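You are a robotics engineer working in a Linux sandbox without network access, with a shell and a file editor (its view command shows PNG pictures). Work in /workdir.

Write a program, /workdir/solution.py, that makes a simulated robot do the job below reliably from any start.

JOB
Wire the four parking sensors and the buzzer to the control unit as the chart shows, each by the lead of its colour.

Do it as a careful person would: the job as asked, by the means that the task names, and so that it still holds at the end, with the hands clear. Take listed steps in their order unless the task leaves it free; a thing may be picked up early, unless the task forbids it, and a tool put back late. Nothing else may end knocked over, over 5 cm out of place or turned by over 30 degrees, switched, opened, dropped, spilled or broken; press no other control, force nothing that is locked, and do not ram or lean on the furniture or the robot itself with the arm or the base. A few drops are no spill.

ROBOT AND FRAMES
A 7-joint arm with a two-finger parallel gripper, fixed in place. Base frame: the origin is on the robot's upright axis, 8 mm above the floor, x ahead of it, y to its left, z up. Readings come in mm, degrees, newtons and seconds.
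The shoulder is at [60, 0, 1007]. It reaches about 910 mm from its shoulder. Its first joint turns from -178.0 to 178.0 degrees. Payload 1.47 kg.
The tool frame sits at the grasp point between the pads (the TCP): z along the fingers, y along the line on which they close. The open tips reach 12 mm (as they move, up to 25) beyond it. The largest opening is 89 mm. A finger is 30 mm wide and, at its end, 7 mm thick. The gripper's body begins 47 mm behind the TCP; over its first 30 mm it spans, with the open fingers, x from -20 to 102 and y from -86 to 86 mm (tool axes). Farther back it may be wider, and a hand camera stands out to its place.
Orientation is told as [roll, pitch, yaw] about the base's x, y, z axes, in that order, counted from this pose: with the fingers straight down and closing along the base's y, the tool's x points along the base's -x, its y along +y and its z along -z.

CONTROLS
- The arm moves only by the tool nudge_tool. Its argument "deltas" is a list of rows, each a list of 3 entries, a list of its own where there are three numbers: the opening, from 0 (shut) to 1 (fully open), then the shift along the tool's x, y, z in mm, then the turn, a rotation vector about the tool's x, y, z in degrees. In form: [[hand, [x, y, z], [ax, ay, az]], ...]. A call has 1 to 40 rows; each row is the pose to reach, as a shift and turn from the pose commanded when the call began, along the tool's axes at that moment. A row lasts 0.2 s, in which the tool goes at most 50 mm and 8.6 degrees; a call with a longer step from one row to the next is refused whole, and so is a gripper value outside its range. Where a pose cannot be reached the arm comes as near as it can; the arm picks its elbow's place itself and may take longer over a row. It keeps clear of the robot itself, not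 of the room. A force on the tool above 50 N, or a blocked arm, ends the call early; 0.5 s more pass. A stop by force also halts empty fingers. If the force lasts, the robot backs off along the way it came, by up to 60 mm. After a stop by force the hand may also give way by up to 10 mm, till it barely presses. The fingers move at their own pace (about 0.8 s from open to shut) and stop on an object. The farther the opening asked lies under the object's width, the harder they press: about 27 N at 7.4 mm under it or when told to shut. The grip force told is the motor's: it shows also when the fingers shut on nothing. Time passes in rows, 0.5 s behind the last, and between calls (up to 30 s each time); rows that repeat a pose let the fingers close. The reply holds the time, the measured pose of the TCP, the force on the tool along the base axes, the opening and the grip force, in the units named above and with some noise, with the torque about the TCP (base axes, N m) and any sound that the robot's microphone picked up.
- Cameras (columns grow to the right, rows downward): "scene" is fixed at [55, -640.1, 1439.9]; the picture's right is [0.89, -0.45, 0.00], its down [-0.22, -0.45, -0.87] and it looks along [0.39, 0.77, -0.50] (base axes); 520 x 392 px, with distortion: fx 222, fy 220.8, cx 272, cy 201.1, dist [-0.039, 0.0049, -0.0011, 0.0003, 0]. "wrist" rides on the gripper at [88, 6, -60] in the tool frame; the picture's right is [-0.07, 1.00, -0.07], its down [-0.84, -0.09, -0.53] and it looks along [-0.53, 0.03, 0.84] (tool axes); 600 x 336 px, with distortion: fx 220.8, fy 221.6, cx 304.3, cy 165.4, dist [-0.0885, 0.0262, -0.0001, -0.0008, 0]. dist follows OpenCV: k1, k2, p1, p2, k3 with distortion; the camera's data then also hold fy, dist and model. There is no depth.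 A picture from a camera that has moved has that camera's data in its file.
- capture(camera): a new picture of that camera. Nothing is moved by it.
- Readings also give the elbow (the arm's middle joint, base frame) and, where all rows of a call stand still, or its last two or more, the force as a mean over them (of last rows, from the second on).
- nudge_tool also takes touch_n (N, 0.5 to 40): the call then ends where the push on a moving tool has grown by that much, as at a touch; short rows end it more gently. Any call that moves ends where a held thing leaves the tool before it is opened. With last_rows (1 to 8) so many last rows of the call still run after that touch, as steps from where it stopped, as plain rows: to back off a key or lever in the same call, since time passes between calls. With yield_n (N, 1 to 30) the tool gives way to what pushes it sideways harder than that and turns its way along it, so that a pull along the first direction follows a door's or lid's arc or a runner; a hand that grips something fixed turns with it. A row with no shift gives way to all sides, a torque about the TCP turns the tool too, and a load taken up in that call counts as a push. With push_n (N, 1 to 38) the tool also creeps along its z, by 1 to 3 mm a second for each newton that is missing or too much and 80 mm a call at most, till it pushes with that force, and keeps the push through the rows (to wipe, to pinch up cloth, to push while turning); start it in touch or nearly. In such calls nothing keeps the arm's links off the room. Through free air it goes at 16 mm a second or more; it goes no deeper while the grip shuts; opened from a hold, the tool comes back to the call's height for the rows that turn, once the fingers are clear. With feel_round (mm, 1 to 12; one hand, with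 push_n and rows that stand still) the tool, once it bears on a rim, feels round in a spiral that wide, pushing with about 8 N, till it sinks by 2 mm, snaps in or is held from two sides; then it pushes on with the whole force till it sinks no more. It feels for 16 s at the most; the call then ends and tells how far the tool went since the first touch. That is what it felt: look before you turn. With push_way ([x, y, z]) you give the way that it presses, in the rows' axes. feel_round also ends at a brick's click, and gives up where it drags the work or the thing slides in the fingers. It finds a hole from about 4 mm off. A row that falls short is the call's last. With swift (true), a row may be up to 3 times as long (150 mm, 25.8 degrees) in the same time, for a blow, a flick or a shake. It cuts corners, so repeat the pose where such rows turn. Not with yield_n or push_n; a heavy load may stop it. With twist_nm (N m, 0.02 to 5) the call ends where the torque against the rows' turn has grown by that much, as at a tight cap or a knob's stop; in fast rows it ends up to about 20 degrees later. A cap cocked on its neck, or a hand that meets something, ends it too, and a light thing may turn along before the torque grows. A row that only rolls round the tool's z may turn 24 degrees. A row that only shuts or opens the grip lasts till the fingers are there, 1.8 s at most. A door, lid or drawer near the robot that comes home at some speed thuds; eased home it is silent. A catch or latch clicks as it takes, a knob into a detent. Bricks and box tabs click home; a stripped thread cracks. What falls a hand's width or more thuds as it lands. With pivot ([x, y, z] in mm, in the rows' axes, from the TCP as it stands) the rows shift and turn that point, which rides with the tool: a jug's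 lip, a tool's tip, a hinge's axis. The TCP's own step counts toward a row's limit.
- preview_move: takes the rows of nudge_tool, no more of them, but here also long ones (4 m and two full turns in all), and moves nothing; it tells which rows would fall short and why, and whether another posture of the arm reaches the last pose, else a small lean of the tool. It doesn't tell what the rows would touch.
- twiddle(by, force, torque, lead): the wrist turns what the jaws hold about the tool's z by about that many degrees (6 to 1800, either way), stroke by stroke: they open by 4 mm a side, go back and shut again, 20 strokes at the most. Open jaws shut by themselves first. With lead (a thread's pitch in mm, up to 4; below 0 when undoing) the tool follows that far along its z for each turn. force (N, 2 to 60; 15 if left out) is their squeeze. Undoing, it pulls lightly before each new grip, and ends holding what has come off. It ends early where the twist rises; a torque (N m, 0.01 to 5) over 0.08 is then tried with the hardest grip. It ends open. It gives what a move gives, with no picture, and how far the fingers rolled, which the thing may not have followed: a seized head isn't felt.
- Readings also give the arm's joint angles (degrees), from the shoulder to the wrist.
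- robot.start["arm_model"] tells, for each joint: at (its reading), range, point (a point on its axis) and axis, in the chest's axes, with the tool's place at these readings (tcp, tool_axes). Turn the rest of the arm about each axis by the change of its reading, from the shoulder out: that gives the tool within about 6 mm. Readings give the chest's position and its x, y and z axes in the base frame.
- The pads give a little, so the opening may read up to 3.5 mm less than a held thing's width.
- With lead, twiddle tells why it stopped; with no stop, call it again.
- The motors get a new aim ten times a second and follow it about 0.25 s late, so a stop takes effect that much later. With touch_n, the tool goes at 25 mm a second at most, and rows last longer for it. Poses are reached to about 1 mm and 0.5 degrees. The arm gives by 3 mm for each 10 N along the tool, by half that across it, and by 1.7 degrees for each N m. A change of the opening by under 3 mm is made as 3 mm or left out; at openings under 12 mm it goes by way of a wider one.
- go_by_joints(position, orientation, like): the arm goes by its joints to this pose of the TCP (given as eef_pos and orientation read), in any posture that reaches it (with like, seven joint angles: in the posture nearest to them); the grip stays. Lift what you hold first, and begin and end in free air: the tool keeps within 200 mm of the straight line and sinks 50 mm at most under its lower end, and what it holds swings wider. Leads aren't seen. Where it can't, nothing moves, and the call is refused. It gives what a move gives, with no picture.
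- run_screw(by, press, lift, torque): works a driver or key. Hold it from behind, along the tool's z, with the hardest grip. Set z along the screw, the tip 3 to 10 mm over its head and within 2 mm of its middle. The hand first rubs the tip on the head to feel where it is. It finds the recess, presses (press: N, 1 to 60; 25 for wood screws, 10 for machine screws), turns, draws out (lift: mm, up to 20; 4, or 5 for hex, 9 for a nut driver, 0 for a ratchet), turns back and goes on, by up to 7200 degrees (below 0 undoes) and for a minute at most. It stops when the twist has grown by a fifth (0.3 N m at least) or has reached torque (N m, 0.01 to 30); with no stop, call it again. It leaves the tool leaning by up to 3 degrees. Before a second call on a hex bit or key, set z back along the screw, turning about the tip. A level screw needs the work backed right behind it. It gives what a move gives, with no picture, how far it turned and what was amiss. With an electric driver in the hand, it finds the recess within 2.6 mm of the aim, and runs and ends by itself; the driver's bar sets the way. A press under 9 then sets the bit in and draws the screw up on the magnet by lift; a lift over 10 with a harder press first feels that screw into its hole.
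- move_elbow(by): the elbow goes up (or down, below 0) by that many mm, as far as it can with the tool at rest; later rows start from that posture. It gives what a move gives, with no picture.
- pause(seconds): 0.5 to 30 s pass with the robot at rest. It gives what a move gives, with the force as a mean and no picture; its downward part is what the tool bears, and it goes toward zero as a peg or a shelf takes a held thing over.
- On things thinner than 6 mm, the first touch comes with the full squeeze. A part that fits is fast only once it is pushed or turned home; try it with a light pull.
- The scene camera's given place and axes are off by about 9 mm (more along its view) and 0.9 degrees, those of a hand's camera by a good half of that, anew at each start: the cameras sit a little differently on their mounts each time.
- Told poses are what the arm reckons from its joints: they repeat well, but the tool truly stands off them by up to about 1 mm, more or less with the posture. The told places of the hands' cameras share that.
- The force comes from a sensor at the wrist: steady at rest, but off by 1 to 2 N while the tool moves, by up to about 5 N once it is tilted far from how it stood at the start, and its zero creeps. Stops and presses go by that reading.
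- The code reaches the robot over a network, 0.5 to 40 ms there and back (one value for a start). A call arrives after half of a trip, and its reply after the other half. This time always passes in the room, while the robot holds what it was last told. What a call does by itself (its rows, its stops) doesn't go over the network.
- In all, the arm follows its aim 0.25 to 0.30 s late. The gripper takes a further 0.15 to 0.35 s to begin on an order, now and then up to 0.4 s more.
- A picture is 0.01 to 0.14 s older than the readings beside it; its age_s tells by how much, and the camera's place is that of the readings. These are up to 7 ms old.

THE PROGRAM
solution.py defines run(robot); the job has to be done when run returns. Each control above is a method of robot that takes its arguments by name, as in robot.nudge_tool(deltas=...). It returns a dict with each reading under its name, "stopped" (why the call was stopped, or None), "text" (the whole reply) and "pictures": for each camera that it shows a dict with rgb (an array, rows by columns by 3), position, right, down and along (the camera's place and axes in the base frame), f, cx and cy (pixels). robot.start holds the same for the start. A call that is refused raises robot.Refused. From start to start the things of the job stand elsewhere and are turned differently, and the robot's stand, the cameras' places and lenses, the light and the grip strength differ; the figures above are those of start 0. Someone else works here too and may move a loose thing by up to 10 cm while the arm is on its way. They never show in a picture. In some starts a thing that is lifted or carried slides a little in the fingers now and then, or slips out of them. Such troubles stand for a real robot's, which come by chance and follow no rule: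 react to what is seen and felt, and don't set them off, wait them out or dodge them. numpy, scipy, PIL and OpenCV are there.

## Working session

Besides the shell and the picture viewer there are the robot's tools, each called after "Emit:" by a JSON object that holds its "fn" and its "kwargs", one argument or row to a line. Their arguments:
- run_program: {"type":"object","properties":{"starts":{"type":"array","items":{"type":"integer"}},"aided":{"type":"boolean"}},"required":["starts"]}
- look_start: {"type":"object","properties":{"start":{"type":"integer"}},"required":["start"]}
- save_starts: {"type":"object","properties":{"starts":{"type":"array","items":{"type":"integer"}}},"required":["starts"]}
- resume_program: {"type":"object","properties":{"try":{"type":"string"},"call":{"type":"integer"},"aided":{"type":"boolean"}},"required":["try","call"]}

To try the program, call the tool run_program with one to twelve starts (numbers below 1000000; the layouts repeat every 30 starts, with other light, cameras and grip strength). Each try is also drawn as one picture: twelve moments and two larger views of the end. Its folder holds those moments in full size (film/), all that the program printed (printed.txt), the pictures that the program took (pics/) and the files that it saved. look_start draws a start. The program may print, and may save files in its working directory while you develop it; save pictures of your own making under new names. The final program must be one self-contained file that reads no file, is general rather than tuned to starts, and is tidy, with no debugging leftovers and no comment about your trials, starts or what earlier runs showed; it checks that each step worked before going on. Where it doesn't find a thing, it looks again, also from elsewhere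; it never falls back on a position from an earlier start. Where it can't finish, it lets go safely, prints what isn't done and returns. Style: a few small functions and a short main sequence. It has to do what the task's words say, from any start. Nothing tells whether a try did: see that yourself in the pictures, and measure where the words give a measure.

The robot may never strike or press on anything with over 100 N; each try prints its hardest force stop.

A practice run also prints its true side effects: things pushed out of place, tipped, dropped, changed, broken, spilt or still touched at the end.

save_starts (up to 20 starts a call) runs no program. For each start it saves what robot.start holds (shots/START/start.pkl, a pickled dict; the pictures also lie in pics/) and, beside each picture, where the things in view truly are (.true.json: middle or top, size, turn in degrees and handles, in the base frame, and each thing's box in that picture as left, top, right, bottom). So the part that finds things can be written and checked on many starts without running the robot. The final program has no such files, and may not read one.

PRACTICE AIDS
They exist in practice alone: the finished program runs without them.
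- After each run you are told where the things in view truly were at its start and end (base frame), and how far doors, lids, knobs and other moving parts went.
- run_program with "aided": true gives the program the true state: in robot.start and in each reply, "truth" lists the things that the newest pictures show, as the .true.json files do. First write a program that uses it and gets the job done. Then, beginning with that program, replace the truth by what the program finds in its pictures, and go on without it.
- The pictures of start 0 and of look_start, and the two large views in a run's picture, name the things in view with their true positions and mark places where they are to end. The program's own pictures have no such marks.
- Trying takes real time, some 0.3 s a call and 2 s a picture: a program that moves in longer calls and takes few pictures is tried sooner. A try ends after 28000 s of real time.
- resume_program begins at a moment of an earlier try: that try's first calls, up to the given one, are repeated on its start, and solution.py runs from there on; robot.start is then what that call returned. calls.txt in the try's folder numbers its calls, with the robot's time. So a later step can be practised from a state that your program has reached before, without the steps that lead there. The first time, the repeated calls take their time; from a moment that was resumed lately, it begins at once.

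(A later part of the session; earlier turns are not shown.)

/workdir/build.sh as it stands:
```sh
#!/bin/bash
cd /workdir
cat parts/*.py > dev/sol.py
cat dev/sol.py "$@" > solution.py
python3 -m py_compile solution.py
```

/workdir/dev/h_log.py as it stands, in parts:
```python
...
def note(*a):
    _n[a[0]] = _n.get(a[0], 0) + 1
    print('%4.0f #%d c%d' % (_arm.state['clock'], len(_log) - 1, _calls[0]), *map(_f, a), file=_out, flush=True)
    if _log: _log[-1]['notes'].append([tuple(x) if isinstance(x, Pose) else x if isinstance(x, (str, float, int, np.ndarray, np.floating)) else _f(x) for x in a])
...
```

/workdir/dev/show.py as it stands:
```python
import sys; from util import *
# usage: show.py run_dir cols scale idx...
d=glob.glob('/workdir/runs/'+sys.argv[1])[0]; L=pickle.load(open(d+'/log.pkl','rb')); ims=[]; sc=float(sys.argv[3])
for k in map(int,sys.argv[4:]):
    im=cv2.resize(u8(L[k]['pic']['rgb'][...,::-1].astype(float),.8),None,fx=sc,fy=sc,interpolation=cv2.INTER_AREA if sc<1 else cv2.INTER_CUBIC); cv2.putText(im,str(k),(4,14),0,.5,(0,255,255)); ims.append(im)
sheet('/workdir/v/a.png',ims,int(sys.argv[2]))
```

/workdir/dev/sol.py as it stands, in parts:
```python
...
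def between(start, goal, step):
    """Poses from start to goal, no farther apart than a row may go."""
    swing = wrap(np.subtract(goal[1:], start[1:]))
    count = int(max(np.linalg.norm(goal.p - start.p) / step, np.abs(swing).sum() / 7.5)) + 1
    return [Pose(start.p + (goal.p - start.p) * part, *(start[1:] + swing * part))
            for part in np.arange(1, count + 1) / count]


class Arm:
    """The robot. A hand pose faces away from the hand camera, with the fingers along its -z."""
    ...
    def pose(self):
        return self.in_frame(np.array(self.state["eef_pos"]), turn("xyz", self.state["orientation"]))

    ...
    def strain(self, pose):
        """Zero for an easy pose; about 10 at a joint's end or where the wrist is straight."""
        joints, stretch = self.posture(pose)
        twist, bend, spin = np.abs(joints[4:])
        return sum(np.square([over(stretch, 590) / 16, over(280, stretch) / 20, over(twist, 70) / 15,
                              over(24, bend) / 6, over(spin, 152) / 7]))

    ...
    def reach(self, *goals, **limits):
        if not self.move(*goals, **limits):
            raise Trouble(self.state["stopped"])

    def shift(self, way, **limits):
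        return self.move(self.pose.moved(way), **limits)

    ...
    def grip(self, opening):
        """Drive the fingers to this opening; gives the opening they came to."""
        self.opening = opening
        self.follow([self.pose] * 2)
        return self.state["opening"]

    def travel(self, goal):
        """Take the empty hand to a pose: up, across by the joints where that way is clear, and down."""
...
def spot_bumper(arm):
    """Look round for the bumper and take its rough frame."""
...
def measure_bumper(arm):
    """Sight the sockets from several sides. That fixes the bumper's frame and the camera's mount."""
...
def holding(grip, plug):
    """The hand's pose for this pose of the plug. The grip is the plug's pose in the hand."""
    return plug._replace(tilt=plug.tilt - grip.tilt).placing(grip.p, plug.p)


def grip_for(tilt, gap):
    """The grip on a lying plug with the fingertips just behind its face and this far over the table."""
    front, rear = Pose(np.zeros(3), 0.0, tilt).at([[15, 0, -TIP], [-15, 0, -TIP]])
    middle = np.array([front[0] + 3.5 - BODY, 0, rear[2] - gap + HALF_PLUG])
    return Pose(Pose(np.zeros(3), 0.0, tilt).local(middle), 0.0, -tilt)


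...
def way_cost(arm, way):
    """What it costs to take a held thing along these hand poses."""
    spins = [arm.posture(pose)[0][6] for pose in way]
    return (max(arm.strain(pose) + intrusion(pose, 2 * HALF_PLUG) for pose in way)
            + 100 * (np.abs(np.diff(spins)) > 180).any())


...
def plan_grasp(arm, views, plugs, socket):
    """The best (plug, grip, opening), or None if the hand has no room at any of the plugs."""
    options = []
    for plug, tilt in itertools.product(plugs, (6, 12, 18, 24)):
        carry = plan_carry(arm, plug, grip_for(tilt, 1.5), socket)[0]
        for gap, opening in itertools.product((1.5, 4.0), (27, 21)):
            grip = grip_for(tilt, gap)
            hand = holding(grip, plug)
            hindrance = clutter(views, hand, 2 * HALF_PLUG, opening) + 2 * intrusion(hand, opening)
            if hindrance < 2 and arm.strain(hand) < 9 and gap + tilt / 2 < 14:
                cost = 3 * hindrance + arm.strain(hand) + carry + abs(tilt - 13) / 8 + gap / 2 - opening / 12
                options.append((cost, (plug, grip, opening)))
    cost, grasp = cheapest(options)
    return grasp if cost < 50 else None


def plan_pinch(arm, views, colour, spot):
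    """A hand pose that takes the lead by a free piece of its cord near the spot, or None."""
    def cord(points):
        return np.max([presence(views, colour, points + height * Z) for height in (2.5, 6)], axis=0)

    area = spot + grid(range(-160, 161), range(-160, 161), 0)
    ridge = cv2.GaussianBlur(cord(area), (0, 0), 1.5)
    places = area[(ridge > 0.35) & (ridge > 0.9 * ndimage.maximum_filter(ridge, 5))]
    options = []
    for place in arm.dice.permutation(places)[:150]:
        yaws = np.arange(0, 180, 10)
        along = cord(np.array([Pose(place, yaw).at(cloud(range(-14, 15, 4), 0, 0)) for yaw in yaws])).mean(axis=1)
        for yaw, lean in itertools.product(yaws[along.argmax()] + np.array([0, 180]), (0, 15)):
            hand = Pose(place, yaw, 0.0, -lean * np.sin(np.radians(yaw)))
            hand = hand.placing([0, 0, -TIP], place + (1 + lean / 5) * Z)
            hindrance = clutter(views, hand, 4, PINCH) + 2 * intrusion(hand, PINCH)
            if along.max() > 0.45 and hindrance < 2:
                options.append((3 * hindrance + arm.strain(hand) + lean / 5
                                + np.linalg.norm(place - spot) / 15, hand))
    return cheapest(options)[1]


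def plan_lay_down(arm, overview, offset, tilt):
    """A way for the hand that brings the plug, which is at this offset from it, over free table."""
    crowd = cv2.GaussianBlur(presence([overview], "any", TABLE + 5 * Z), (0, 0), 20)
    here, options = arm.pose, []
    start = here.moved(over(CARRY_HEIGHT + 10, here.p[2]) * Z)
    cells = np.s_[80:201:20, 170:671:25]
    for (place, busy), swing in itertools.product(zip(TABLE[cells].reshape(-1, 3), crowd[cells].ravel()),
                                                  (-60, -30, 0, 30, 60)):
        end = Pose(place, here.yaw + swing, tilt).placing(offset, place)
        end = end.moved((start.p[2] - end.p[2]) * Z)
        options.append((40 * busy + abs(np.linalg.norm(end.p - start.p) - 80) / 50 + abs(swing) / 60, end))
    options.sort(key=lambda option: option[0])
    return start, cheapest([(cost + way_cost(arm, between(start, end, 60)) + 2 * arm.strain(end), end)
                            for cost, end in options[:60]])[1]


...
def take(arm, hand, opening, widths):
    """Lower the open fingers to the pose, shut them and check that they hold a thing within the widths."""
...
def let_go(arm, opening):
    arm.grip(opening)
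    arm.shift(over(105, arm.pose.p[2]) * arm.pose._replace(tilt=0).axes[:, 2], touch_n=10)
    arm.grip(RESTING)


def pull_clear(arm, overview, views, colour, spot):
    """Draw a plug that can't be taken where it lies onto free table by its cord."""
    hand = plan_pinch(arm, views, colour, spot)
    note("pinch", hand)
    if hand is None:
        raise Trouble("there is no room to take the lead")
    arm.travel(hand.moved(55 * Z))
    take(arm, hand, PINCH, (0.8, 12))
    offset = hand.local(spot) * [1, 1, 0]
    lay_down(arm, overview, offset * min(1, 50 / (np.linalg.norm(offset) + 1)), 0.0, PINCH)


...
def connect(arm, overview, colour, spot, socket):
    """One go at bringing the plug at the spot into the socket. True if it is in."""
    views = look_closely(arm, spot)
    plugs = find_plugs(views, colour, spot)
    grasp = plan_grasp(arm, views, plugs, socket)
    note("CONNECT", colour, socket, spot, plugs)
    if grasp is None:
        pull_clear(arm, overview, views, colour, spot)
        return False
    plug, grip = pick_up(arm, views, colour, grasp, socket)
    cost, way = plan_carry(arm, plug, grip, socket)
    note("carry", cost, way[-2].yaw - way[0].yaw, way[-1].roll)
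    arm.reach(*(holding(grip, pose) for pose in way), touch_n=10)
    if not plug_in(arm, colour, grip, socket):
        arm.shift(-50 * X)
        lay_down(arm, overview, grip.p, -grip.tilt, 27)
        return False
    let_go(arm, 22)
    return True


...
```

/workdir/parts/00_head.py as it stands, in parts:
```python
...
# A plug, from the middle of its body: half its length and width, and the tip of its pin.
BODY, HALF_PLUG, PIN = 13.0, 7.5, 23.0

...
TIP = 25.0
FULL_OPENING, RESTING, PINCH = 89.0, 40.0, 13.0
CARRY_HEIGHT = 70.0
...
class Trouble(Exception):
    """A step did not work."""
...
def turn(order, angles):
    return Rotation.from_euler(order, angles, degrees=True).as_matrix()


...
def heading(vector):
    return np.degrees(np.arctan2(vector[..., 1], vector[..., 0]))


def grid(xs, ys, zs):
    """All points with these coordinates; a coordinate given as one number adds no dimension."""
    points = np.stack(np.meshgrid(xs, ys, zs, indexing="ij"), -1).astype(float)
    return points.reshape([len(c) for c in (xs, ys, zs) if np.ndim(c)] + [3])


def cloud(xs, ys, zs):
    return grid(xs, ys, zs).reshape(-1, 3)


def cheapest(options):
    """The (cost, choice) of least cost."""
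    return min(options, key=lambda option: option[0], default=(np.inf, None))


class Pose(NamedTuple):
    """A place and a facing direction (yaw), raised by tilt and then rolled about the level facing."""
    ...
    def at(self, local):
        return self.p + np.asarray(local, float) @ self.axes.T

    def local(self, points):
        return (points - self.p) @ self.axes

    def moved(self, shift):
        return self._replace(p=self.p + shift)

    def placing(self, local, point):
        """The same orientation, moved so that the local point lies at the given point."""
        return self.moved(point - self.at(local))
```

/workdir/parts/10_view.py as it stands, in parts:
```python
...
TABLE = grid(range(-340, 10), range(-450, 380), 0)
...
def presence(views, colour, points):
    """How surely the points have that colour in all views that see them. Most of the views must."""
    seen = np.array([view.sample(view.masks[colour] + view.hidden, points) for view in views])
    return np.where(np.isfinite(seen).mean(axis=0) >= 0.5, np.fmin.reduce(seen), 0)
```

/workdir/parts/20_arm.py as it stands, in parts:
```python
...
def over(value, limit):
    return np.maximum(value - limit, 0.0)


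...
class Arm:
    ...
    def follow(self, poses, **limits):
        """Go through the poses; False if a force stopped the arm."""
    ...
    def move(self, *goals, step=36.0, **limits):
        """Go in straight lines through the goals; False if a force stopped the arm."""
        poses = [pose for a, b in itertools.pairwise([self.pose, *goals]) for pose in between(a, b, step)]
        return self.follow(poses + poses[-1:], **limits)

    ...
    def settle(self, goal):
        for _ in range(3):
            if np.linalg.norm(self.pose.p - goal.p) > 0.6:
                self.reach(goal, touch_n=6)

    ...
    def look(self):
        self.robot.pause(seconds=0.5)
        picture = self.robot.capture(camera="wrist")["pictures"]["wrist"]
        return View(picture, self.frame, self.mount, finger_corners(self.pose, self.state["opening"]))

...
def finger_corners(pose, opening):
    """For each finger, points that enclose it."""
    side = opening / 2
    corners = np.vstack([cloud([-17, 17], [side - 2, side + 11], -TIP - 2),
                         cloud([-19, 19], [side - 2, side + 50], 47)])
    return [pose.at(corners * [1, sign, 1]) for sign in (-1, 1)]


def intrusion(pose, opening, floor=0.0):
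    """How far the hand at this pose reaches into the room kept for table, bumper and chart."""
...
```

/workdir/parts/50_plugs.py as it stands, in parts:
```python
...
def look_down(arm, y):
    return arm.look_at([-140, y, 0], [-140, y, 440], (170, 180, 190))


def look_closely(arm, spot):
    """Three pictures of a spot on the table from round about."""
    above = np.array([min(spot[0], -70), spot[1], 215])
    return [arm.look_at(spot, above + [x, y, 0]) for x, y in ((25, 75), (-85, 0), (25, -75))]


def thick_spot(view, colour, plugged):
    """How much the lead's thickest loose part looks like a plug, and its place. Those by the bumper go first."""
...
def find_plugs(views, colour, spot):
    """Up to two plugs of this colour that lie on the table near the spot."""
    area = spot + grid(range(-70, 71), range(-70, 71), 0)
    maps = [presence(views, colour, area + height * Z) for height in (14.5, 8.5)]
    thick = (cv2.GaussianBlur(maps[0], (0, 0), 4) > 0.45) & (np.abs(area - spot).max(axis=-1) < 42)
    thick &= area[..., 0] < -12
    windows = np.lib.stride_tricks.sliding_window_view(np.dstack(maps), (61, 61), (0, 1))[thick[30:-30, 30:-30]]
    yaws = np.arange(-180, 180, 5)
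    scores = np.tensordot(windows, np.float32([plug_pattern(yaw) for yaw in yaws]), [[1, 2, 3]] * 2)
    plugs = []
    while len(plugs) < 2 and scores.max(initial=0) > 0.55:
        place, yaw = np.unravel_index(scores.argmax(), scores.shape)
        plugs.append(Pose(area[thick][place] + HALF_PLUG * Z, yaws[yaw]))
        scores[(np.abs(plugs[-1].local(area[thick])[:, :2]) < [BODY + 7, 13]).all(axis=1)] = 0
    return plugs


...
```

View /workdir/v/a.png

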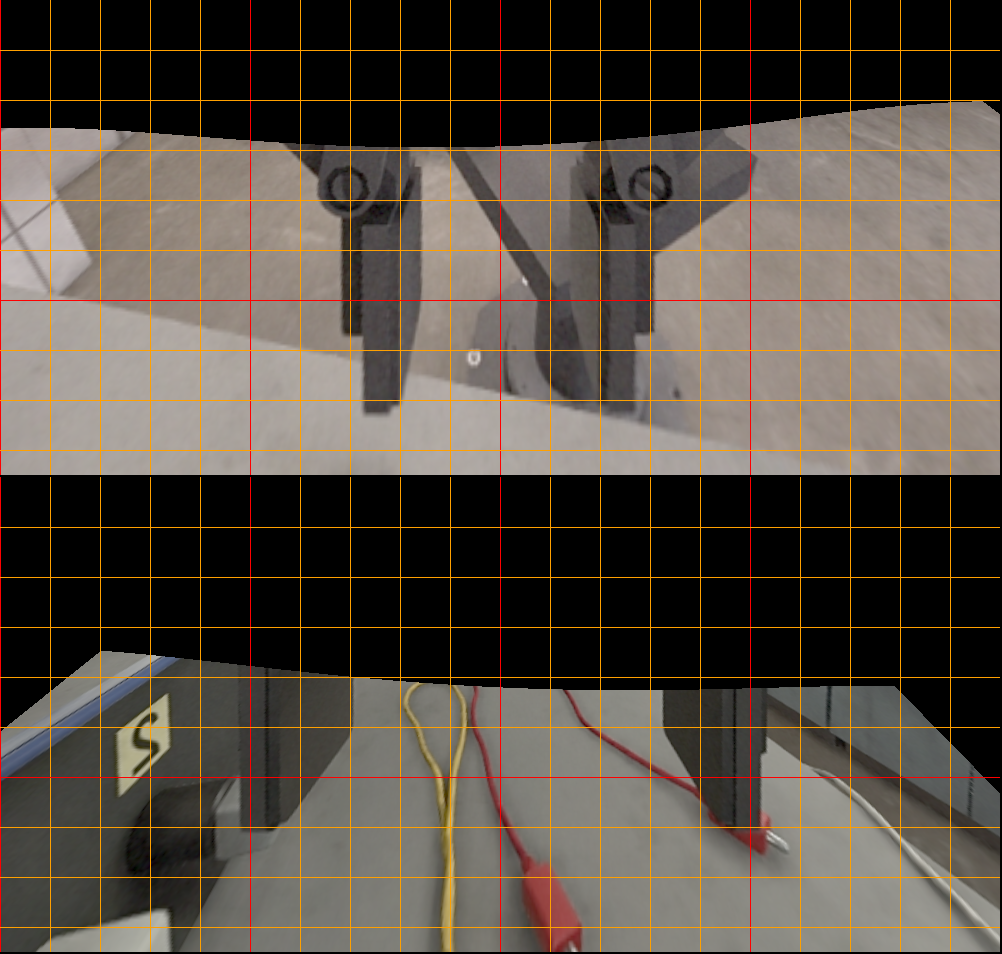

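View /workdir/runs/011_start2/film.png

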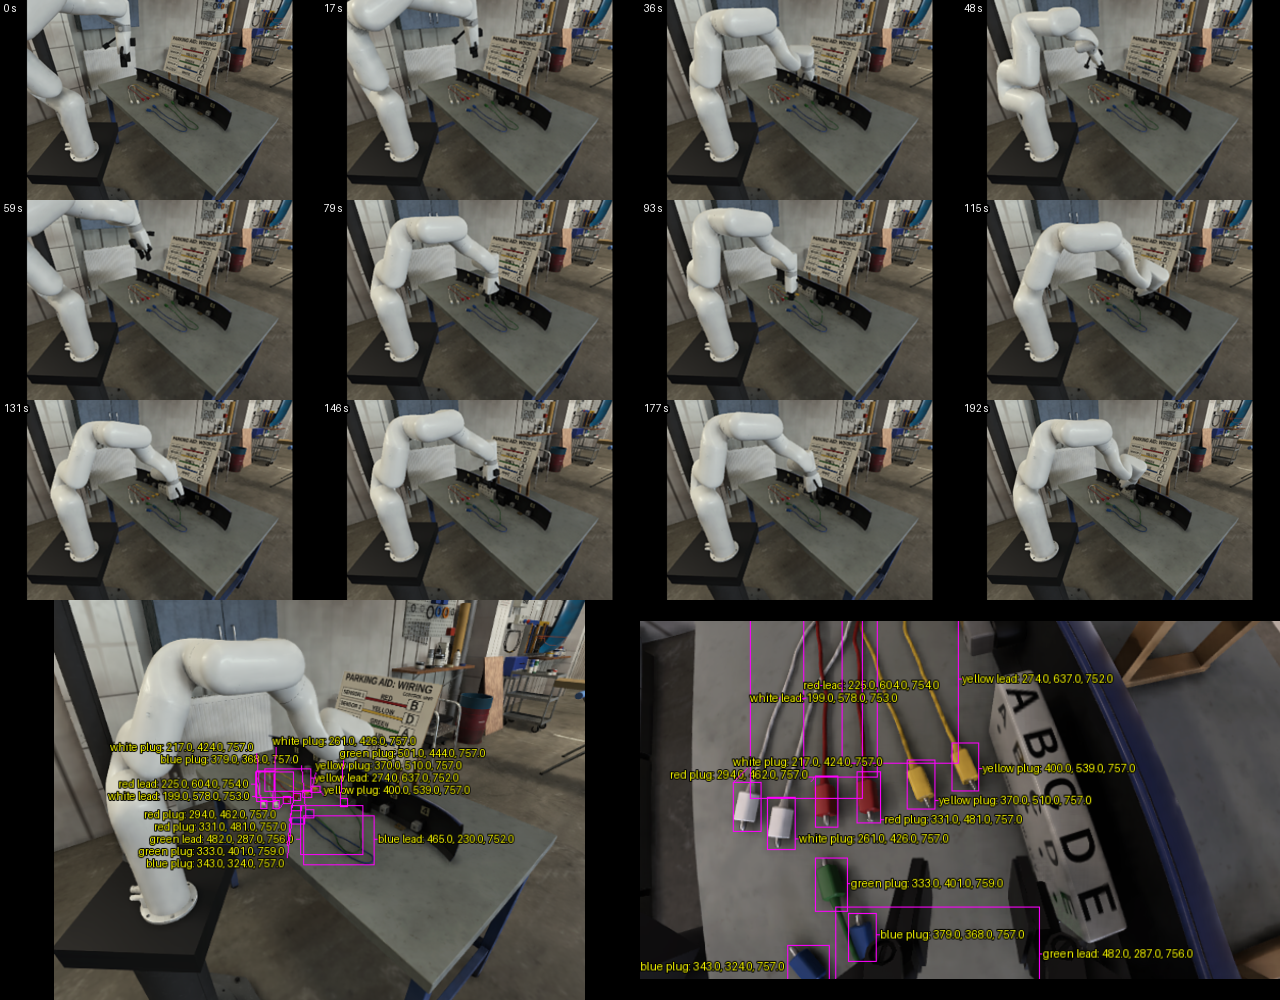

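```bash
cd /workdir && cat > dev/h_probe.py <<'EOF'

def run(robot):
    arm = Arm(robot); arm.grip(RESTING); spot_bumper(arm); measure_bumper(arm); arm.grip(21)
    note('frame', arm.frame, arm.mount)
    arm.travel(Pose(np.array([-75., -30, 60]), 90))
    for k in range(2):
        arm.shift((22 - arm.pose.p[2]) * Z, step=5 if k else 1.5, touch_n=4); note('table', arm.pose, arm.force, arm.state['stopped'])
        arm.shift(15 * Z)
    for z, roll in ((28, 0), (38, 0), (46, 0), (54, 0), (62, 0), (75, 0), (33, -20)):
        arm.reach(Pose(np.array([-70., -30, z]), 90, 0, roll))
        arm.shift(60 * X, step=1.6, touch_n=3); note('face', arm.pose, arm.force, np.array(arm.state['torque']) @ arm.frame.axes)
        arm.shift(-10 * X)
    for z in (75, 95):
        arm.reach(Pose(np.array([-70., -30, z]), 90), Pose(np.array([-70., -300, z]), 90))
        arm.shift(70 * X, step=1.9, touch_n=3); note('lip', arm.pose, arm.force)
        arm.shift(-50 * X)
EOF
./build.sh dev/h_probe.py dev/h_log.py
```

```text
(no output)
```

Emit:
{"fn": "run_program", "kwargs": {
  "starts": [30],
  "aided": true
}}

```text
start 30: the program ran to its end; ended at 132 s after 64 calls; force stops 0; side effects: none; picture: runs/012_start30/film.png
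truly, at the start (base frame, mm): red lead middle [485.0, 432.0, 734.0]; red plug middle [530.0, 276.0, 739.0], turned 125.0 degrees; red plug middle [566.0, 298.0, 739.0], turned 156.0 degrees; yellow lead middle [606.0, 330.0, 734.0]; yellow plug middle [540.0, 181.0, 739.0], turned 67.0 degrees; yellow plug middle [582.0, 182.0, 739.0], turned 131.0 degrees; green lead middle [584.0, -155.0, 734.0]; green plug middle [547.0, 18.0, 739.0], turned -90.0 degrees; green plug middle [595.0, -31.0, 739.0], turned -135.0 degrees; blue lead middle [465.0, -96.0, 734.0]; blue plug middle [435.0, 34.0, 739.0], turned -39.0 degrees; blue plug middle [479.0, 76.0, 739.0], turned -60.0 degrees; white lead middle [533.0, 273.0, 737.0]; white plug middle [427.0, 160.0, 739.0], turned -149.0 degrees; white plug middle [458.0, 132.0, 739.0], turned 52.0 degrees
truly, at the end (base frame, mm): red lead middle [485.0, 432.0, 734.0]; red plug middle [530.0, 276.0, 739.0], turned 125.0 degrees; red plug middle [566.0, 298.0, 739.0], turned 145.0 degrees; yellow lead middle [607.0, 330.0, 734.0]; yellow plug middle [540.0, 181.0, 739.0], turned 68.0 degrees; yellow plug middle [580.0, 182.0, 739.0], turned 120.0 degrees; green lead middle [584.0, -155.0, 734.0]; green plug middle [547.0, 18.0, 739.0], turned -90.0 degrees; green plug middle [595.0, -31.0, 739.0], turned -135.0 degrees; blue lead middle [465.0, -96.0, 734.0]; blue plug middle [435.0, 34.0, 739.0], turned -39.0 degrees; blue plug middle [479.0, 76.0, 739.0], turned -60.0 degrees; white lead middle [533.0, 273.0, 737.0]; white plug middle [427.0, 160.0, 739.0], turned -149.0 degrees; white plug middle [458.0, 132.0, 739.0], turned 52.0 degrees
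{} 88 s 5 cpu
```

```bash
cd /workdir && cat runs/012*/log.txt
```

```text
  54 #7 c31 frame <[673.3 172.2 731.7] [-6.4 0.0 0.0]> [-3.4 -2.7 -5.7 0.0 -0.1 0.2]
  64 #7 c34 table <[-74.8 -29.8 35.6] [89.9 -0.0 -0.1]> [0.3 -0.1 0.0] stopped in row 20: the force on the tool changed by as much as was asked; the commanded pose now lies on the row's line, as far along as the tool got
  67 #7 c36 table <[-75.1 -29.8 35.3] [89.9 -0.0 0.0]> [-0.3 -0.2 0.5] stopped in row 5: the force on the tool changed by as much as was asked; the commanded pose now lies on the row's line, as far along as the tool got
  71 #7 c39 face <[-61.5 -29.8 28.7] [89.9 -0.1 -0.2]> [-1.0 -0.0 0.2] [-0.0 -0.0 0.0]
  75 #7 c42 face <[-61.6 -30.2 38.6] [89.9 0.4 0.0]> [-0.5 0.1 0.4] [-0.0 0.0 -0.0]
  80 #7 c45 face <[-49.9 -30.1 46.5] [90.4 -0.1 -0.2]> [-0.2 -0.1 1.1] [0.0 -0.0 0.0]
  87 #7 c48 face <[-36.4 -30.3 54.2] [89.9 -0.1 -0.1]> [-0.8 -0.3 0.3] [0.0 -0.0 -0.0]
  95 #7 c51 face <[-28.8 -30.0 62.2] [89.9 -0.1 -0.1]> [-0.2 -0.1 0.3] [0.0 0.0 0.0]
 103 #7 c54 face <[-33.1 -29.5 75.1] [89.9 -0.1 -0.1]> [-0.9 -0.3 -0.4] [0.0 0.0 -0.0]
 111 #7 c57 face <[-33.1 -29.0 33.3] [89.9 0.1 -20.0]> [0.4 0.2 -0.1] [-0.0 0.0 -0.0]
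 120 #7 c60 lip <[-33.7 -299.7 74.2] [89.9 -0.0 0.2]> [-1.1 -0.1 -0.5]
 130 #7 c63 lip <[-23.1 -300.0 96.5] [90.1 0.1 0.1]> [0.1 0.3 0.1]
```

```bash
cd /workdir
python3 - <<'EOF'
p='/workdir/parts/20_arm.py'; s=open(p).read()
a=s.index("    side = opening / 2\n    points = pose.at(np.vstack([")
s=s[:a]+'''    profile = zip((-TIP, -6, 18, 26, 30, 34, 38, 41, 56), np.add((8, 12, 19, 26, 33, 40, 47, 52, 52), opening / 2))
    points = pose.at(np.vstack([
        *(cloud([-15, 15], [-side, side], height) for height, side in profile), cloud([-25, 25], [-60, 60], 85),
        cloud([-108, -75], [-18, 18], [44, 80]), cloud(56, [-25, 25], [92, 130]),
        cloud([-45, 45], [-45, 45], [130, 200, 280])]))
    x, y, z = points.T
    limit = np.interp(z, [136, 140, 450], [16, 40, 110]) - 0.4 * over(abs(y + 45), 350)
    sockets = z < np.where(abs(y + 48) < 165, 84, 62)
    return max(over(x, np.where(sockets, np.minimum(limit, -2), limit)).max(), over(floor, z).max())


'''
open(p,'w').write(s)
p='/workdir/parts/50_plugs.py'; s=open(p).read()
s=s.replace("grid(range(-70, 71), range(-70, 71), 0)","grid(range(-105, 106), range(-105, 106), 0)").replace("max(axis=-1) < 42","max(axis=-1) < 75")
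open(p,'w').write(s)
EOF
cat > dev/h_probe.py <<'EOF'

def run(robot):
    arm = Arm(robot); arm.grip(RESTING); spot_bumper(arm); measure_bumper(arm)
    note('frame', arm.frame, arm.mount)
    ov = look_down(arm, -30)
    for colour, tilt, f in (('green', 0, 5), ('yellow', 7, 5)):
        spot = thick_spot(ov, colour, [])[1]
        plug = max(find_plugs(look_closely(arm, spot), colour, spot), key=lambda p: p.p[0])
        hand = Pose(plug.p, 0, tilt).placing([3, 0, -TIP], plug.p + 7.5 * Z)
        note('plug', plug, hand, intrusion(hand, 0))
        arm.travel(hand.moved(50 * Z)); arm.grip(0)
        arm.move(hand.moved(-3 * Z), step=3, touch_n=3); note('touch', arm.pose, arm.force)
        arm.follow([arm.pose] * 6, push_n=f); note('press', arm.pose, arm.force); arm.look()
        for k in range(3):
            arm.shift(-17 * X, step=4, push_n=f); note('drag', arm.pose, arm.force, arm.state['stopped']); arm.look()
            note('true', [arm.frame.local(np.array(t['centre'])) for t in robot.truth if t['name'] == colour + ' plug'])
        arm.shift(70 * Z); arm.grip(RESTING)
    look_down(arm, -30)
    arm.travel(Pose(np.array([-60., 215, 40]), 0)); arm.grip(0)
    arm.shift(60 * X, step=2, touch_n=3); note('box', arm.pose)
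    arm.shift(-30 * X)
EOF
./build.sh dev/h_probe.py dev/h_log.py
```

```text
(no output)
```

Emit:
{"fn": "run_program", "kwargs": {
  "starts": [2],
  "aided": true
}}

```text
start 2: the program ran to its end; ended at 142 s after 100 calls; force stops 0; side effects: none; picture: runs/013_start2/film.png
truly, at the start (base frame, mm): red lead middle [225.0, 604.0, 754.0]; red plug middle [294.0, 462.0, 757.0], turned 22.0 degrees; red plug middle [331.0, 481.0, 757.0], turned 79.0 degrees; yellow lead middle [274.0, 637.0, 752.0]; yellow plug middle [370.0, 510.0, 757.0], turned 49.0 degrees; yellow plug middle [400.0, 539.0, 757.0], turned 35.0 degrees; green lead middle [553.0, 259.0, 752.0]; green plug middle [459.0, 381.0, 757.0], turned -86.0 degrees; green plug middle [505.0, 418.0, 757.0], turned 119.0 degrees; blue lead middle [465.0, 230.0, 752.0]; blue plug middle [343.0, 324.0, 757.0], turned -74.0 degrees; blue plug middle [379.0, 368.0, 757.0], turned 25.0 degrees; white lead middle [199.0, 578.0, 753.0]; white plug middle [217.0, 424.0, 757.0], turned -154.0 degrees; white plug middle [261.0, 426.0, 757.0], turned -165.0 degrees
truly, at the end (base frame, mm): red lead middle [225.0, 604.0, 754.0]; red plug middle [294.0, 462.0, 757.0], turned 20.0 degrees; red plug middle [330.0, 481.0, 757.0], turned 81.0 degrees; yellow lead middle [270.0, 634.0, 752.0]; yellow plug middle [344.0, 488.0, 757.0], turned 37.0 degrees; yellow plug middle [398.0, 537.0, 757.0], turned 45.0 degrees; green lead middle [550.0, 257.0, 752.0]; green plug middle [441.0, 372.0, 757.0], turned -102.0 degrees; green plug middle [504.0, 416.0, 757.0], turned 116.0 degrees; blue lead middle [465.0, 230.0, 752.0]; blue plug middle [343.0, 324.0, 757.0], turned -74.0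 degrees; blue plug middle [379.0, 368.0, 757.0], turned 25.0 degrees; white lead middle [199.0, 578.0, 753.0]; white plug middle [217.0, 424.0, 757.0], turned -158.0 degrees; white plug middle [261.0, 426.0, 757.0], turned -172.0 degrees
{} 130 s 6 cpu
```

```bash
cd /workdir && cat runs/013*/log.txt; cd dev; python3 show.py '013*' 3 0.7 12 13 14 15 19 20 21 22 23
```

```text
  52 #7 c31 frame <[458.0 516.3 749.0] [38.9 0.0 0.0]> [-0.8 -6.3 -8.3 -0.3 -0.3 0.0]
  66 #11 c44 plug <[-25.0 -106.0 7.5] [70.0 0.0 0.0]> <[-28.0 -106.0 40.0] [0.0 0.0 0.0]> 12.00
  78 #11 c49 touch <[-27.6 -106.2 48.1] [-0.4 0.1 0.1]> [0.6 -0.2 0.9]
  79 #11 c50 press <[-26.9 -106.6 47.8] [0.0 0.6 0.0]> [-0.8 -0.7 3.8]
  82 #12 c53 drag <[-44.6 -106.1 39.3] [0.1 -0.1 -0.1]> [-0.5 0.3 2.7] None
  82 #13 c55 true ([-84.1 -106.0 8.0] [-25.1 -106.0 8.0])
  85 #13 c56 drag <[-62.5 -106.4 31.2] [0.1 -0.2 -0.1]> [0.1 -0.3 0.3] None
  85 #14 c58 true ([-84.9 -105.4 8.0] [-27.1 -107.0 8.0])
  88 #14 c59 drag <[-77.0 -106.2 24.3] [0.1 0.1 0.0]> [2.5 -0.3 4.2] None
  88 #15 c61 true ([-99.4 -102.7 8.0] [-27.1 -107.0 8.0])
 101 #18 c73 plug <[-32.0 54.0 7.5] [-85.0 0.0 0.0]> <[-38.0 54.0 39.4] [0.0 7.0 0.0]> 0.00
 111 #18 c77 touch <[-37.2 54.7 39.2] [-0.2 6.7 -0.1]> [-0.1 -0.4 0.9]
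 113 #18 c78 press <[-37.1 54.9 39.2] [-0.2 6.8 0.0]> [-1.8 -1.1 4.4]
 116 #19 c81 drag <[-52.6 53.3 38.5] [-0.3 7.1 -0.1]> [1.1 -1.9 5.3] None
 116 #20 c83 true ([-72.5 50.3 8.0] [-33.7 53.8 9.0])
 118 #20 c84 drag <[-68.0 54.3 38.7] [-0.2 7.1 -0.1]> [2.9 -0.7 5.6] None
 118 #21 c86 true ([-86.7 50.2 8.0] [-33.7 53.8 8.0])
 121 #21 c87 drag <[-85.7 54.3 38.7] [-0.2 7.1 0.0]> [3.0 -0.7 5.4] None
 121 #22 c89 true ([-103.7 49.8 8.0] [-33.7 53.8 8.0])
 141 #23 c99 box <[-33.0 215.2 40.1] [-0.2 0.2 0.1]>
```

View /workdir/v/a.png

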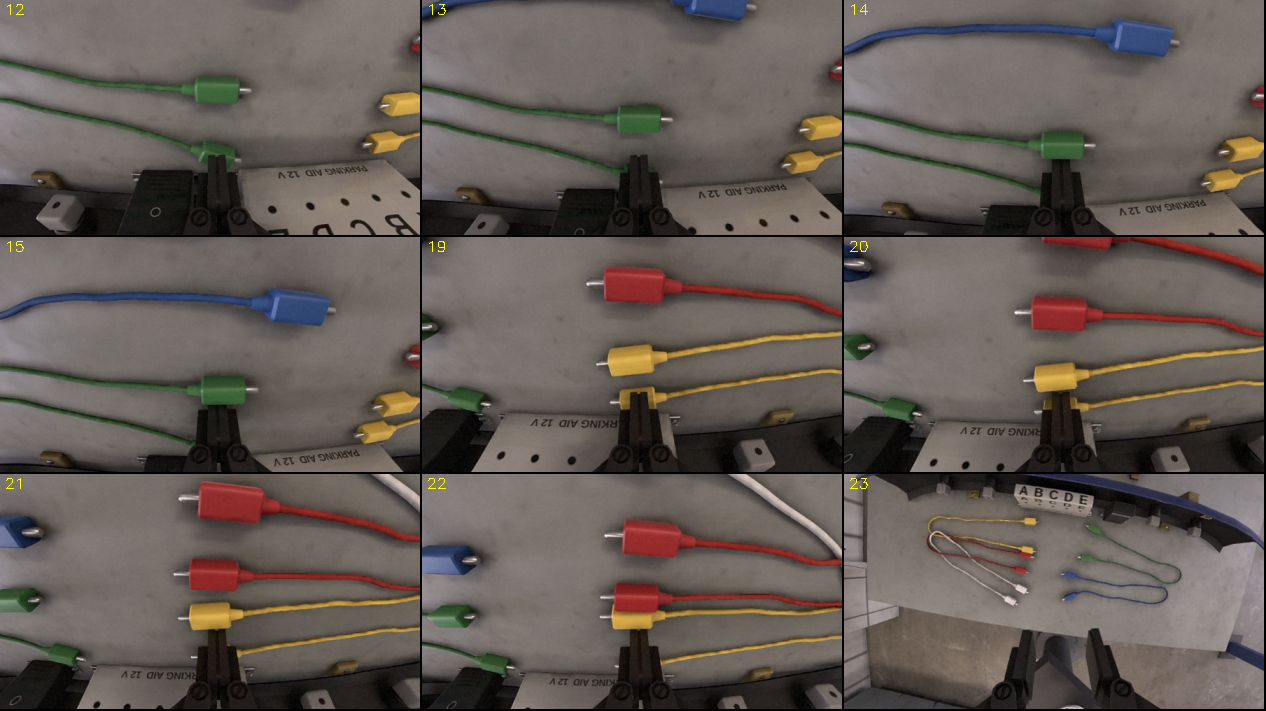

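```bash
cd /workdir
sed -i 's/cloud(56, \[-25, 25\], \[92, 130\])/cloud(60, [-25, 25], [82, 130])/' parts/20_arm.py
cat > dev/h_probe.py <<'EOF'

def run(robot):
    arm = Arm(robot); arm.grip(RESTING); spot_bumper(arm); measure_bumper(arm)
    ov = look_down(arm, -30)
    for colour, op, h in (('green', 46, 11.5), ('yellow', 46, 9.5)):
        spot = thick_spot(ov, colour, [])[1]
        plug = max(find_plugs(look_closely(arm, spot), colour, spot), key=lambda p: p.p[0])
        hand = Pose(plug.p, plug.yaw - np.sign(plug.yaw) * 90, 14).placing([6, 0, -TIP], plug.p + (h - 7.5) * Z)
        note('plug', plug, hand, intrusion(hand, op))
        arm.travel(hand.moved(50 * Z)); arm.grip(op); arm.settle(hand.moved(15 * Z))
        arm.move(hand, step=3, touch_n=3); note('down', arm.pose, arm.force, arm.state['stopped']); arm.look()
        arm.grip(0); note('shut', arm.pose, arm.force, arm.state['opening']); arm.look()
        note('true', [arm.frame.local(np.array(t['centre'])) for t in robot.truth if t['name'] == colour + ' plug'])
        arm.shift(25 * Z); arm.shift(-25 * X); note('up', arm.pose, arm.state['opening']); arm.look()
        arm.shift(-24 * Z, touch_n=3); arm.grip(op); arm.shift(70 * Z)
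    look_down(arm, -30)
EOF
./build.sh dev/h_probe.py dev/h_log.py
```

```text
(no output)
```

Emit:
{"fn": "run_program", "kwargs": {
  "starts": [2],
  "aided": true
}}

```text
start 2: the program ran to its end; ended at 120 s after 93 calls; force stops 0; side effects: none; picture: runs/014_start2/film.png
truly, at the start (base frame, mm): red lead middle [225.0, 604.0, 754.0]; red plug middle [294.0, 462.0, 757.0], turned 22.0 degrees; red plug middle [331.0, 481.0, 757.0], turned 79.0 degrees; yellow lead middle [274.0, 637.0, 752.0]; yellow plug middle [370.0, 510.0, 757.0], turned 49.0 degrees; yellow plug middle [400.0, 539.0, 757.0], turned 35.0 degrees; green lead middle [553.0, 259.0, 752.0]; green plug middle [459.0, 381.0, 757.0], turned -86.0 degrees; green plug middle [505.0, 418.0, 757.0], turned 119.0 degrees; blue lead middle [465.0, 230.0, 752.0]; blue plug middle [343.0, 324.0, 757.0], turned -74.0 degrees; blue plug middle [379.0, 368.0, 757.0], turned 25.0 degrees; white lead middle [199.0, 578.0, 753.0]; white plug middle [217.0, 424.0, 757.0], turned -154.0 degrees; white plug middle [261.0, 426.0, 757.0], turned -165.0 degrees
truly, at the end (base frame, mm): red lead middle [225.0, 604.0, 754.0]; red plug middle [294.0, 462.0, 757.0], turned 22.0 degrees; red plug middle [330.0, 481.0, 757.0], turned 84.0 degrees; yellow lead middle [269.0, 633.0, 752.0]; yellow plug middle [367.0, 509.0, 757.0], turned 50.0 degrees; yellow plug middle [380.0, 519.0, 757.0], turned 46.0 degrees; green lead middle [549.0, 255.0, 752.0]; green plug middle [458.0, 383.0, 757.0], turned -17.0 degrees; green plug middle [485.0, 403.0, 757.0], turned 124.0 degrees; blue lead middle [465.0, 230.0, 752.0]; blue plug middle [343.0, 324.0, 757.0], turned -74.0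 degrees; blue plug middle [379.0, 368.0, 757.0], turned 25.0 degrees; white lead middle [199.0, 578.0, 753.0]; white plug middle [217.0, 424.0, 757.0], turned -153.0 degrees; white plug middle [261.0, 426.0, 757.0], turned -171.0 degrees
{} 107 s 6 cpu
```

```bash
cd /workdir && cat runs/014*/log.txt; cd dev; python3 show.py '014*' 3 0.7 12 13 14 18 19 20
```

```text
  64 #11 c44 plug <[-25.0 -106.0 7.5] [70.0 0.0 0.0]> <[-36.2 -101.9 34.3] [-20.0 14.0 0.0]> 0.00
  77 #11 c52 down <[-35.8 -101.4 35.1] [-20.0 13.9 0.0]> [0.0 -0.1 0.3] None
  80 #12 c55 shut <[-35.9 -101.5 35.1] [-20.0 13.9 0.0]> [-0.1 -0.2 0.4] 28.00
  80 #13 c57 true ([-83.5 -105.2 7.7] [-24.4 -105.3 7.7])
  82 #13 c59 up <[-61.1 -101.9 59.6] [-20.0 14.0 0.1]> 28.00
  96 #17 c73 plug <[-31.0 53.0 7.5] [-85.0 0.0 0.0]> <[-42.8 52.0 32.3] [5.0 14.0 0.0]> 0.00
 105 #17 c78 down <[-43.0 52.3 32.8] [4.8 13.9 0.3]> [0.1 -0.2 0.3] None
 107 #18 c81 shut <[-42.6 52.6 34.0] [4.8 14.0 0.4]> [0.0 0.1 1.9] 28.00
 107 #19 c83 true ([-72.3 50.3 7.7] [-30.0 53.4 7.7])
 110 #19 c85 up <[-67.5 51.4 57.3] [4.8 13.9 0.3]> 28.00
```

View /workdir/v/a.png

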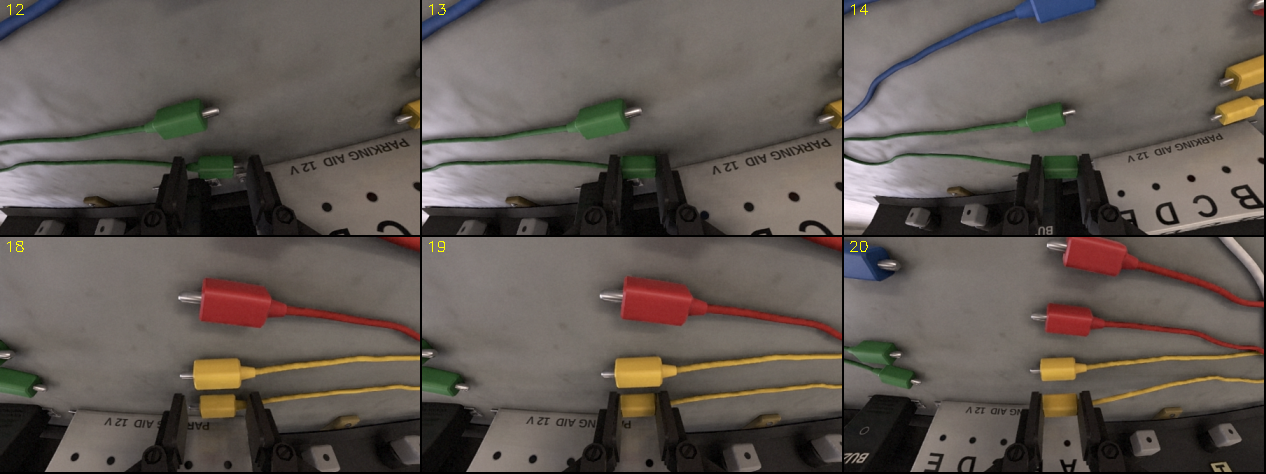

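```bash
cd /workdir && python3 - <<'EOF'
import re
def sub(p, a, b):
    s=open(p).read(); assert a in s, a; open(p,'w').write(s.replace(a,b))
def fn(p, name, text):
    s=open(p).read(); a=s.index('def '+name+'('); m=re.search(r'\n\n\n(?=def |class |# ---|\Z)', s[a:]); b=a+m.start() if m else len(s)
    open(p,'w').write(s[:a]+text.strip('\n')+s[b:])
open('/workdir/dev/ed.py','w').write('''import re, glob
def _file(key):
    fs=[f for f in glob.glob('/workdir/parts/*.py') if key in open(f).read()]; assert len(fs)==1, (key, fs); return fs[0]
def sub(a, b):
    p=_file(a); s=open(p).read(); open(p,'w').write(s.replace(a,b))
def fn(name, text):
    p=_file('def '+name+'('); s=open(p).read(); a=s.index('def '+name+'(')
    if s[a-1]==' ':
        a-=4; m=re.search(r'\\n\\n(?=    def |    @|\\n)', s[a:])
    else: m=re.search(r'\\n\\n\\n(?=def |class |# ---|[A-Z]|\\Z)', s[a:])
    b=a+m.start() if m else len(s)-1
    open(p,'w').write(s[:a]+text.strip('\\n')+s[b:] if text else s[:a]+s[b:].lstrip('\\n'))
''')
EOF
cd dev && python3 - <<'EOF'
from ed import *
sub("BODY, HALF_PLUG, PIN = 13.0, 7.5, 23.0","BODY, HALF_PLUG, PIN = 14.0, 7.5, 23.0")
fn('clutter','''
def clutter(views, hand, opening, thing, width):
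    """How much of the leads lies where the fingers come down, apart from the thing that they are to take."""
    side = opening / 2
    points = hand.at(np.vstack([
        cloud(range(-16, 17, 2), np.linspace(-side - 8, side + 8, 25), np.array([1, 4, 8, 12]) - TIP),
        cloud(range(-16, 17, 2), np.linspace(-side - 12, side + 12, 25), [-5, 5, 15])]))
    points = points[abs(thing.local(points)[:, 1]) > width / 2 + 3.5]
    return over(presence(views, "any", points), 0.4).sum() + 2 * intrusion(hand, opening)
''')
sub("clutter(views, hand, 2 * HALF_PLUG, opening) + 2 * intrusion(hand, opening)","clutter(views, hand, opening, plug, 2 * HALF_PLUG)")
fn('plan_pinch','''
def end_holds(views, plug):
    """Ways (cost, hand, opening) to take a plug crosswise, by its end faces above the pin."""
    for side, tilt, along in itertools.product((-90, 90), (0, 12, 22), (-9, 0, 9)):
        hand = Pose(plug.p, plug.yaw + side, tilt).placing([along, 0, -TIP], plug.p + 3 * Z)
        yield 6 * clutter(views, hand, 42, plug, 2 * HALF_PLUG) + tilt / 20 + abs(along) / 9, hand, 42


def cord_holds(views, colour, spot):
    """Ways (cost, hand, opening) to take a lead by its cord. The farther along it from the spot, the dearer."""
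    area = spot + grid(range(-160, 161), range(-160, 161), 0)
    cord = np.max([presence(views, colour, area + height * Z) for height in (2.5, 6)], axis=0)
    ridge = cv2.GaussianBlur(cord, (0, 0), 1.5)
    distance = np.float32(6 * np.linalg.norm(area - spot, axis=-1))
    for _ in range(300):
        distance = np.minimum(distance, cv2.erode(distance, None) + np.float32(6 - 5 * (ridge > 0.2)))
    yaws = np.arange(0, 180, 10)
    lines = np.array([cloud(range(-14, 15, 4), 0, 0) @ turn("z", yaw).T for yaw in yaws])[..., :2]
    for cell in np.argwhere((ridge > 0.3) & (ridge > 0.9 * ndimage.maximum_filter(ridge, 5)))[::6]:
        along = ndimage.map_coordinates(cord, (cell + lines).T, order=1).mean(axis=0)
        for yaw in yaws[along.argmax()] + np.array([0, 180]):
            hand = Pose(area[tuple(cell)] + (TIP + 0.5) * Z, yaw)
            yield (6 * clutter(views, hand, PINCH, hand, 4) + 40 * over(0.5, along.max())
                   + 2 + distance[tuple(cell)] / 25, hand, PINCH)
''')
fn('plan_lay_down','''
def plan_lay_down(arm, overview, held):
    """A way for the hand that brings the plug, with this pose in the hand, over free table."""
    crowd = cv2.GaussianBlur(presence([overview], "any", TABLE + 5 * Z), (0, 0), 9)
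    start = arm.pose.moved(over(CARRY_HEIGHT, arm.pose.p[2]) * Z)
    places = cloud(range(-280, -45, 10), range(-330, 241, 10), HALF_PLUG)
    room = np.vstack([cloud([-10, 12], [-14, 0, 14], 0), cloud([-35, -55, -75, -95], 0, 0)])
    options = []
    for swing in range(-60, 61, 20):
        yaw = start.yaw + held.yaw + swing
        busy = ndimage.map_coordinates(crowd, (places[:, None] + room @ turn("z", yaw).T - TABLE[0, 0]).T[:2], order=1)
        costs = (8 * busy[:6].sum(axis=0) + 8 * np.square(busy[6:]).sum(axis=0) + (swing / 40) ** 2
                 + abs(np.linalg.norm((places - start.at(held.p))[:, :2], axis=1) - 40) / 30)
        for pick in costs.argsort()[:15]:
            end = Pose(places[pick], start.yaw + swing, start.tilt).placing(held.p, places[pick])
            end = end.moved((start.p[2] - end.p[2]) * Z)
            later = holding(grip_for(12, 1.5), Pose(places[pick], yaw))
            options.append((costs[pick] + way_cost(arm, between(start, end, 60)) + intrusion(end, 42)
                            + arm.strain(later) + intrusion(later, 45), (start, end)))
    return cheapest(options)[1]
''')
fn('lay_down','''
def lay_down(arm, overview, held, height, opening):
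    """Put what the hand holds on a free part of the table, with the hand at this height."""
    start, end = plan_lay_down(arm, overview, held)
    note("lay", end)
    arm.reach(start, end, touch_n=10)
    arm.shift((height - end.p[2]) * Z, step=5, touch_n=4)
    let_go(arm, opening)
''')
fn('pull_clear','''
def pull_clear(arm, overview, views, colour, spot, plugs):
    """Bring a plug that can't be taken by its sides where it lies onto free table."""
    holds = [(*hold, plug) for plug in plugs for hold in end_holds(views, plug)]
    holds += [(*hold, None) for hold in cord_holds(views, colour, spot)]
    cost, hold = cheapest((cost + arm.strain(hand) + arm.dice.random(), (hand, *rest)) for cost, hand, *rest in holds)
    note("pinch", cost, hold)
    if cost > 30:
        raise Trouble("there is no room to take the lead")
    hand, opening, plug = hold
    arm.travel(hand.moved(55 * Z))
    take(arm, hand, opening, (24, 31) if plug else (0.8, 12))
    offset = hand.local(plug.p if plug else spot)
    held = Pose(offset / max(1, np.linalg.norm(offset) / 60), plug.yaw - hand.yaw if plug else heading(offset))
    lay_down(arm, overview, held, hand.p[2] + 1, opening)
''')
sub("lay_down(arm, overview, grip.p, -grip.tilt, 27)","lay_down(arm, overview, grip, holding(grip, plug).p[2] + 1, 27)")
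sub("front[0] + 3.5 - BODY","front[0] + 3 - BODY")
EOF
cd .. && ./build.sh dev/h_log.py
```

```text
(no output)
```

Emit:
{"fn": "run_program", "kwargs": {
  "starts": [2],
  "aided": true
}}

```text
start 2: the program ran to its end; ended at 139 s after 91 calls; force stops 0; side effects: none; picture: runs/015_start2/film.png
truly, at the start (base frame, mm): red lead middle [225.0, 604.0, 754.0]; red plug middle [294.0, 462.0, 757.0], turned 22.0 degrees; red plug middle [331.0, 481.0, 757.0], turned 79.0 degrees; yellow lead middle [274.0, 637.0, 752.0]; yellow plug middle [370.0, 510.0, 757.0], turned 49.0 degrees; yellow plug middle [400.0, 539.0, 757.0], turned 35.0 degrees; green lead middle [553.0, 259.0, 752.0]; green plug middle [459.0, 381.0, 757.0], turned -86.0 degrees; green plug middle [505.0, 418.0, 757.0], turned 119.0 degrees; blue lead middle [465.0, 230.0, 752.0]; blue plug middle [343.0, 324.0, 757.0], turned -74.0 degrees; blue plug middle [379.0, 368.0, 757.0], turned 25.0 degrees; white lead middle [199.0, 578.0, 753.0]; white plug middle [217.0, 424.0, 757.0], turned -154.0 degrees; white plug middle [261.0, 426.0, 757.0], turned -165.0 degrees
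truly, at the end (base frame, mm): red lead middle [225.0, 604.0, 754.0]; red plug middle [294.0, 462.0, 757.0], turned 22.0 degrees; red plug middle [331.0, 481.0, 757.0], turned 79.0 degrees; yellow lead middle [274.0, 637.0, 752.0]; yellow plug middle [370.0, 510.0, 757.0], turned 49.0 degrees; yellow plug middle [400.0, 539.0, 757.0], turned 35.0 degrees; green lead middle [565.0, 239.0, 760.0]; green plug middle [601.0, 317.0, 794.0], turned 128.0 degrees; green plug middle [506.0, 416.0, 757.0], turned 130.0 degrees; blue lead middle [465.0, 230.0, 752.0]; blue plug middle [343.0, 324.0, 757.0], turned -76.0 degrees; blue plug middle [379.0, 368.0, 757.0], turned 16.0 degrees; white lead middle [199.0, 578.0, 753.0]; white plug middle [217.0, 424.0, 757.0], turned -154.0 degrees; white plug middle [261.0, 426.0, 757.0], turned -165.0 degrees
Traceback (most recent call last):
  File "solution.py", line 903, in run
    try: _run(_Spy(robot))
         ~~~~^^^^^^^^^^^^^
  File "solution.py", line 864, in run
    wire(arm, chart, plugged)
    ~~~~^^^^^^^^^^^^^^^^^^^^^
  File "solution.py", line 850, in wire
    if connect(arm, overview, colour, spots[colour][1], wanted[colour][0]):
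       ~~~~~~~^^^^^^^^^^^^^^^^^^^^^^^^^^^^^^^^^^^^^^^^^^^^^^^^^^^^^^^^^^^^
  File "solution.py", line 822, in connect
    pull_clear(arm, overview, views, colour, spot)
    ~~~~~~~~~~^^^^^^^^^^^^^^^^^^^^^^^^^^^^^^^^^^^^
TypeError: pull_clear() missing 1 required positional argument: 'plugs'

{'CONNECT': 2, 'TROUBLE': 1} 133 s 8 cpu
```

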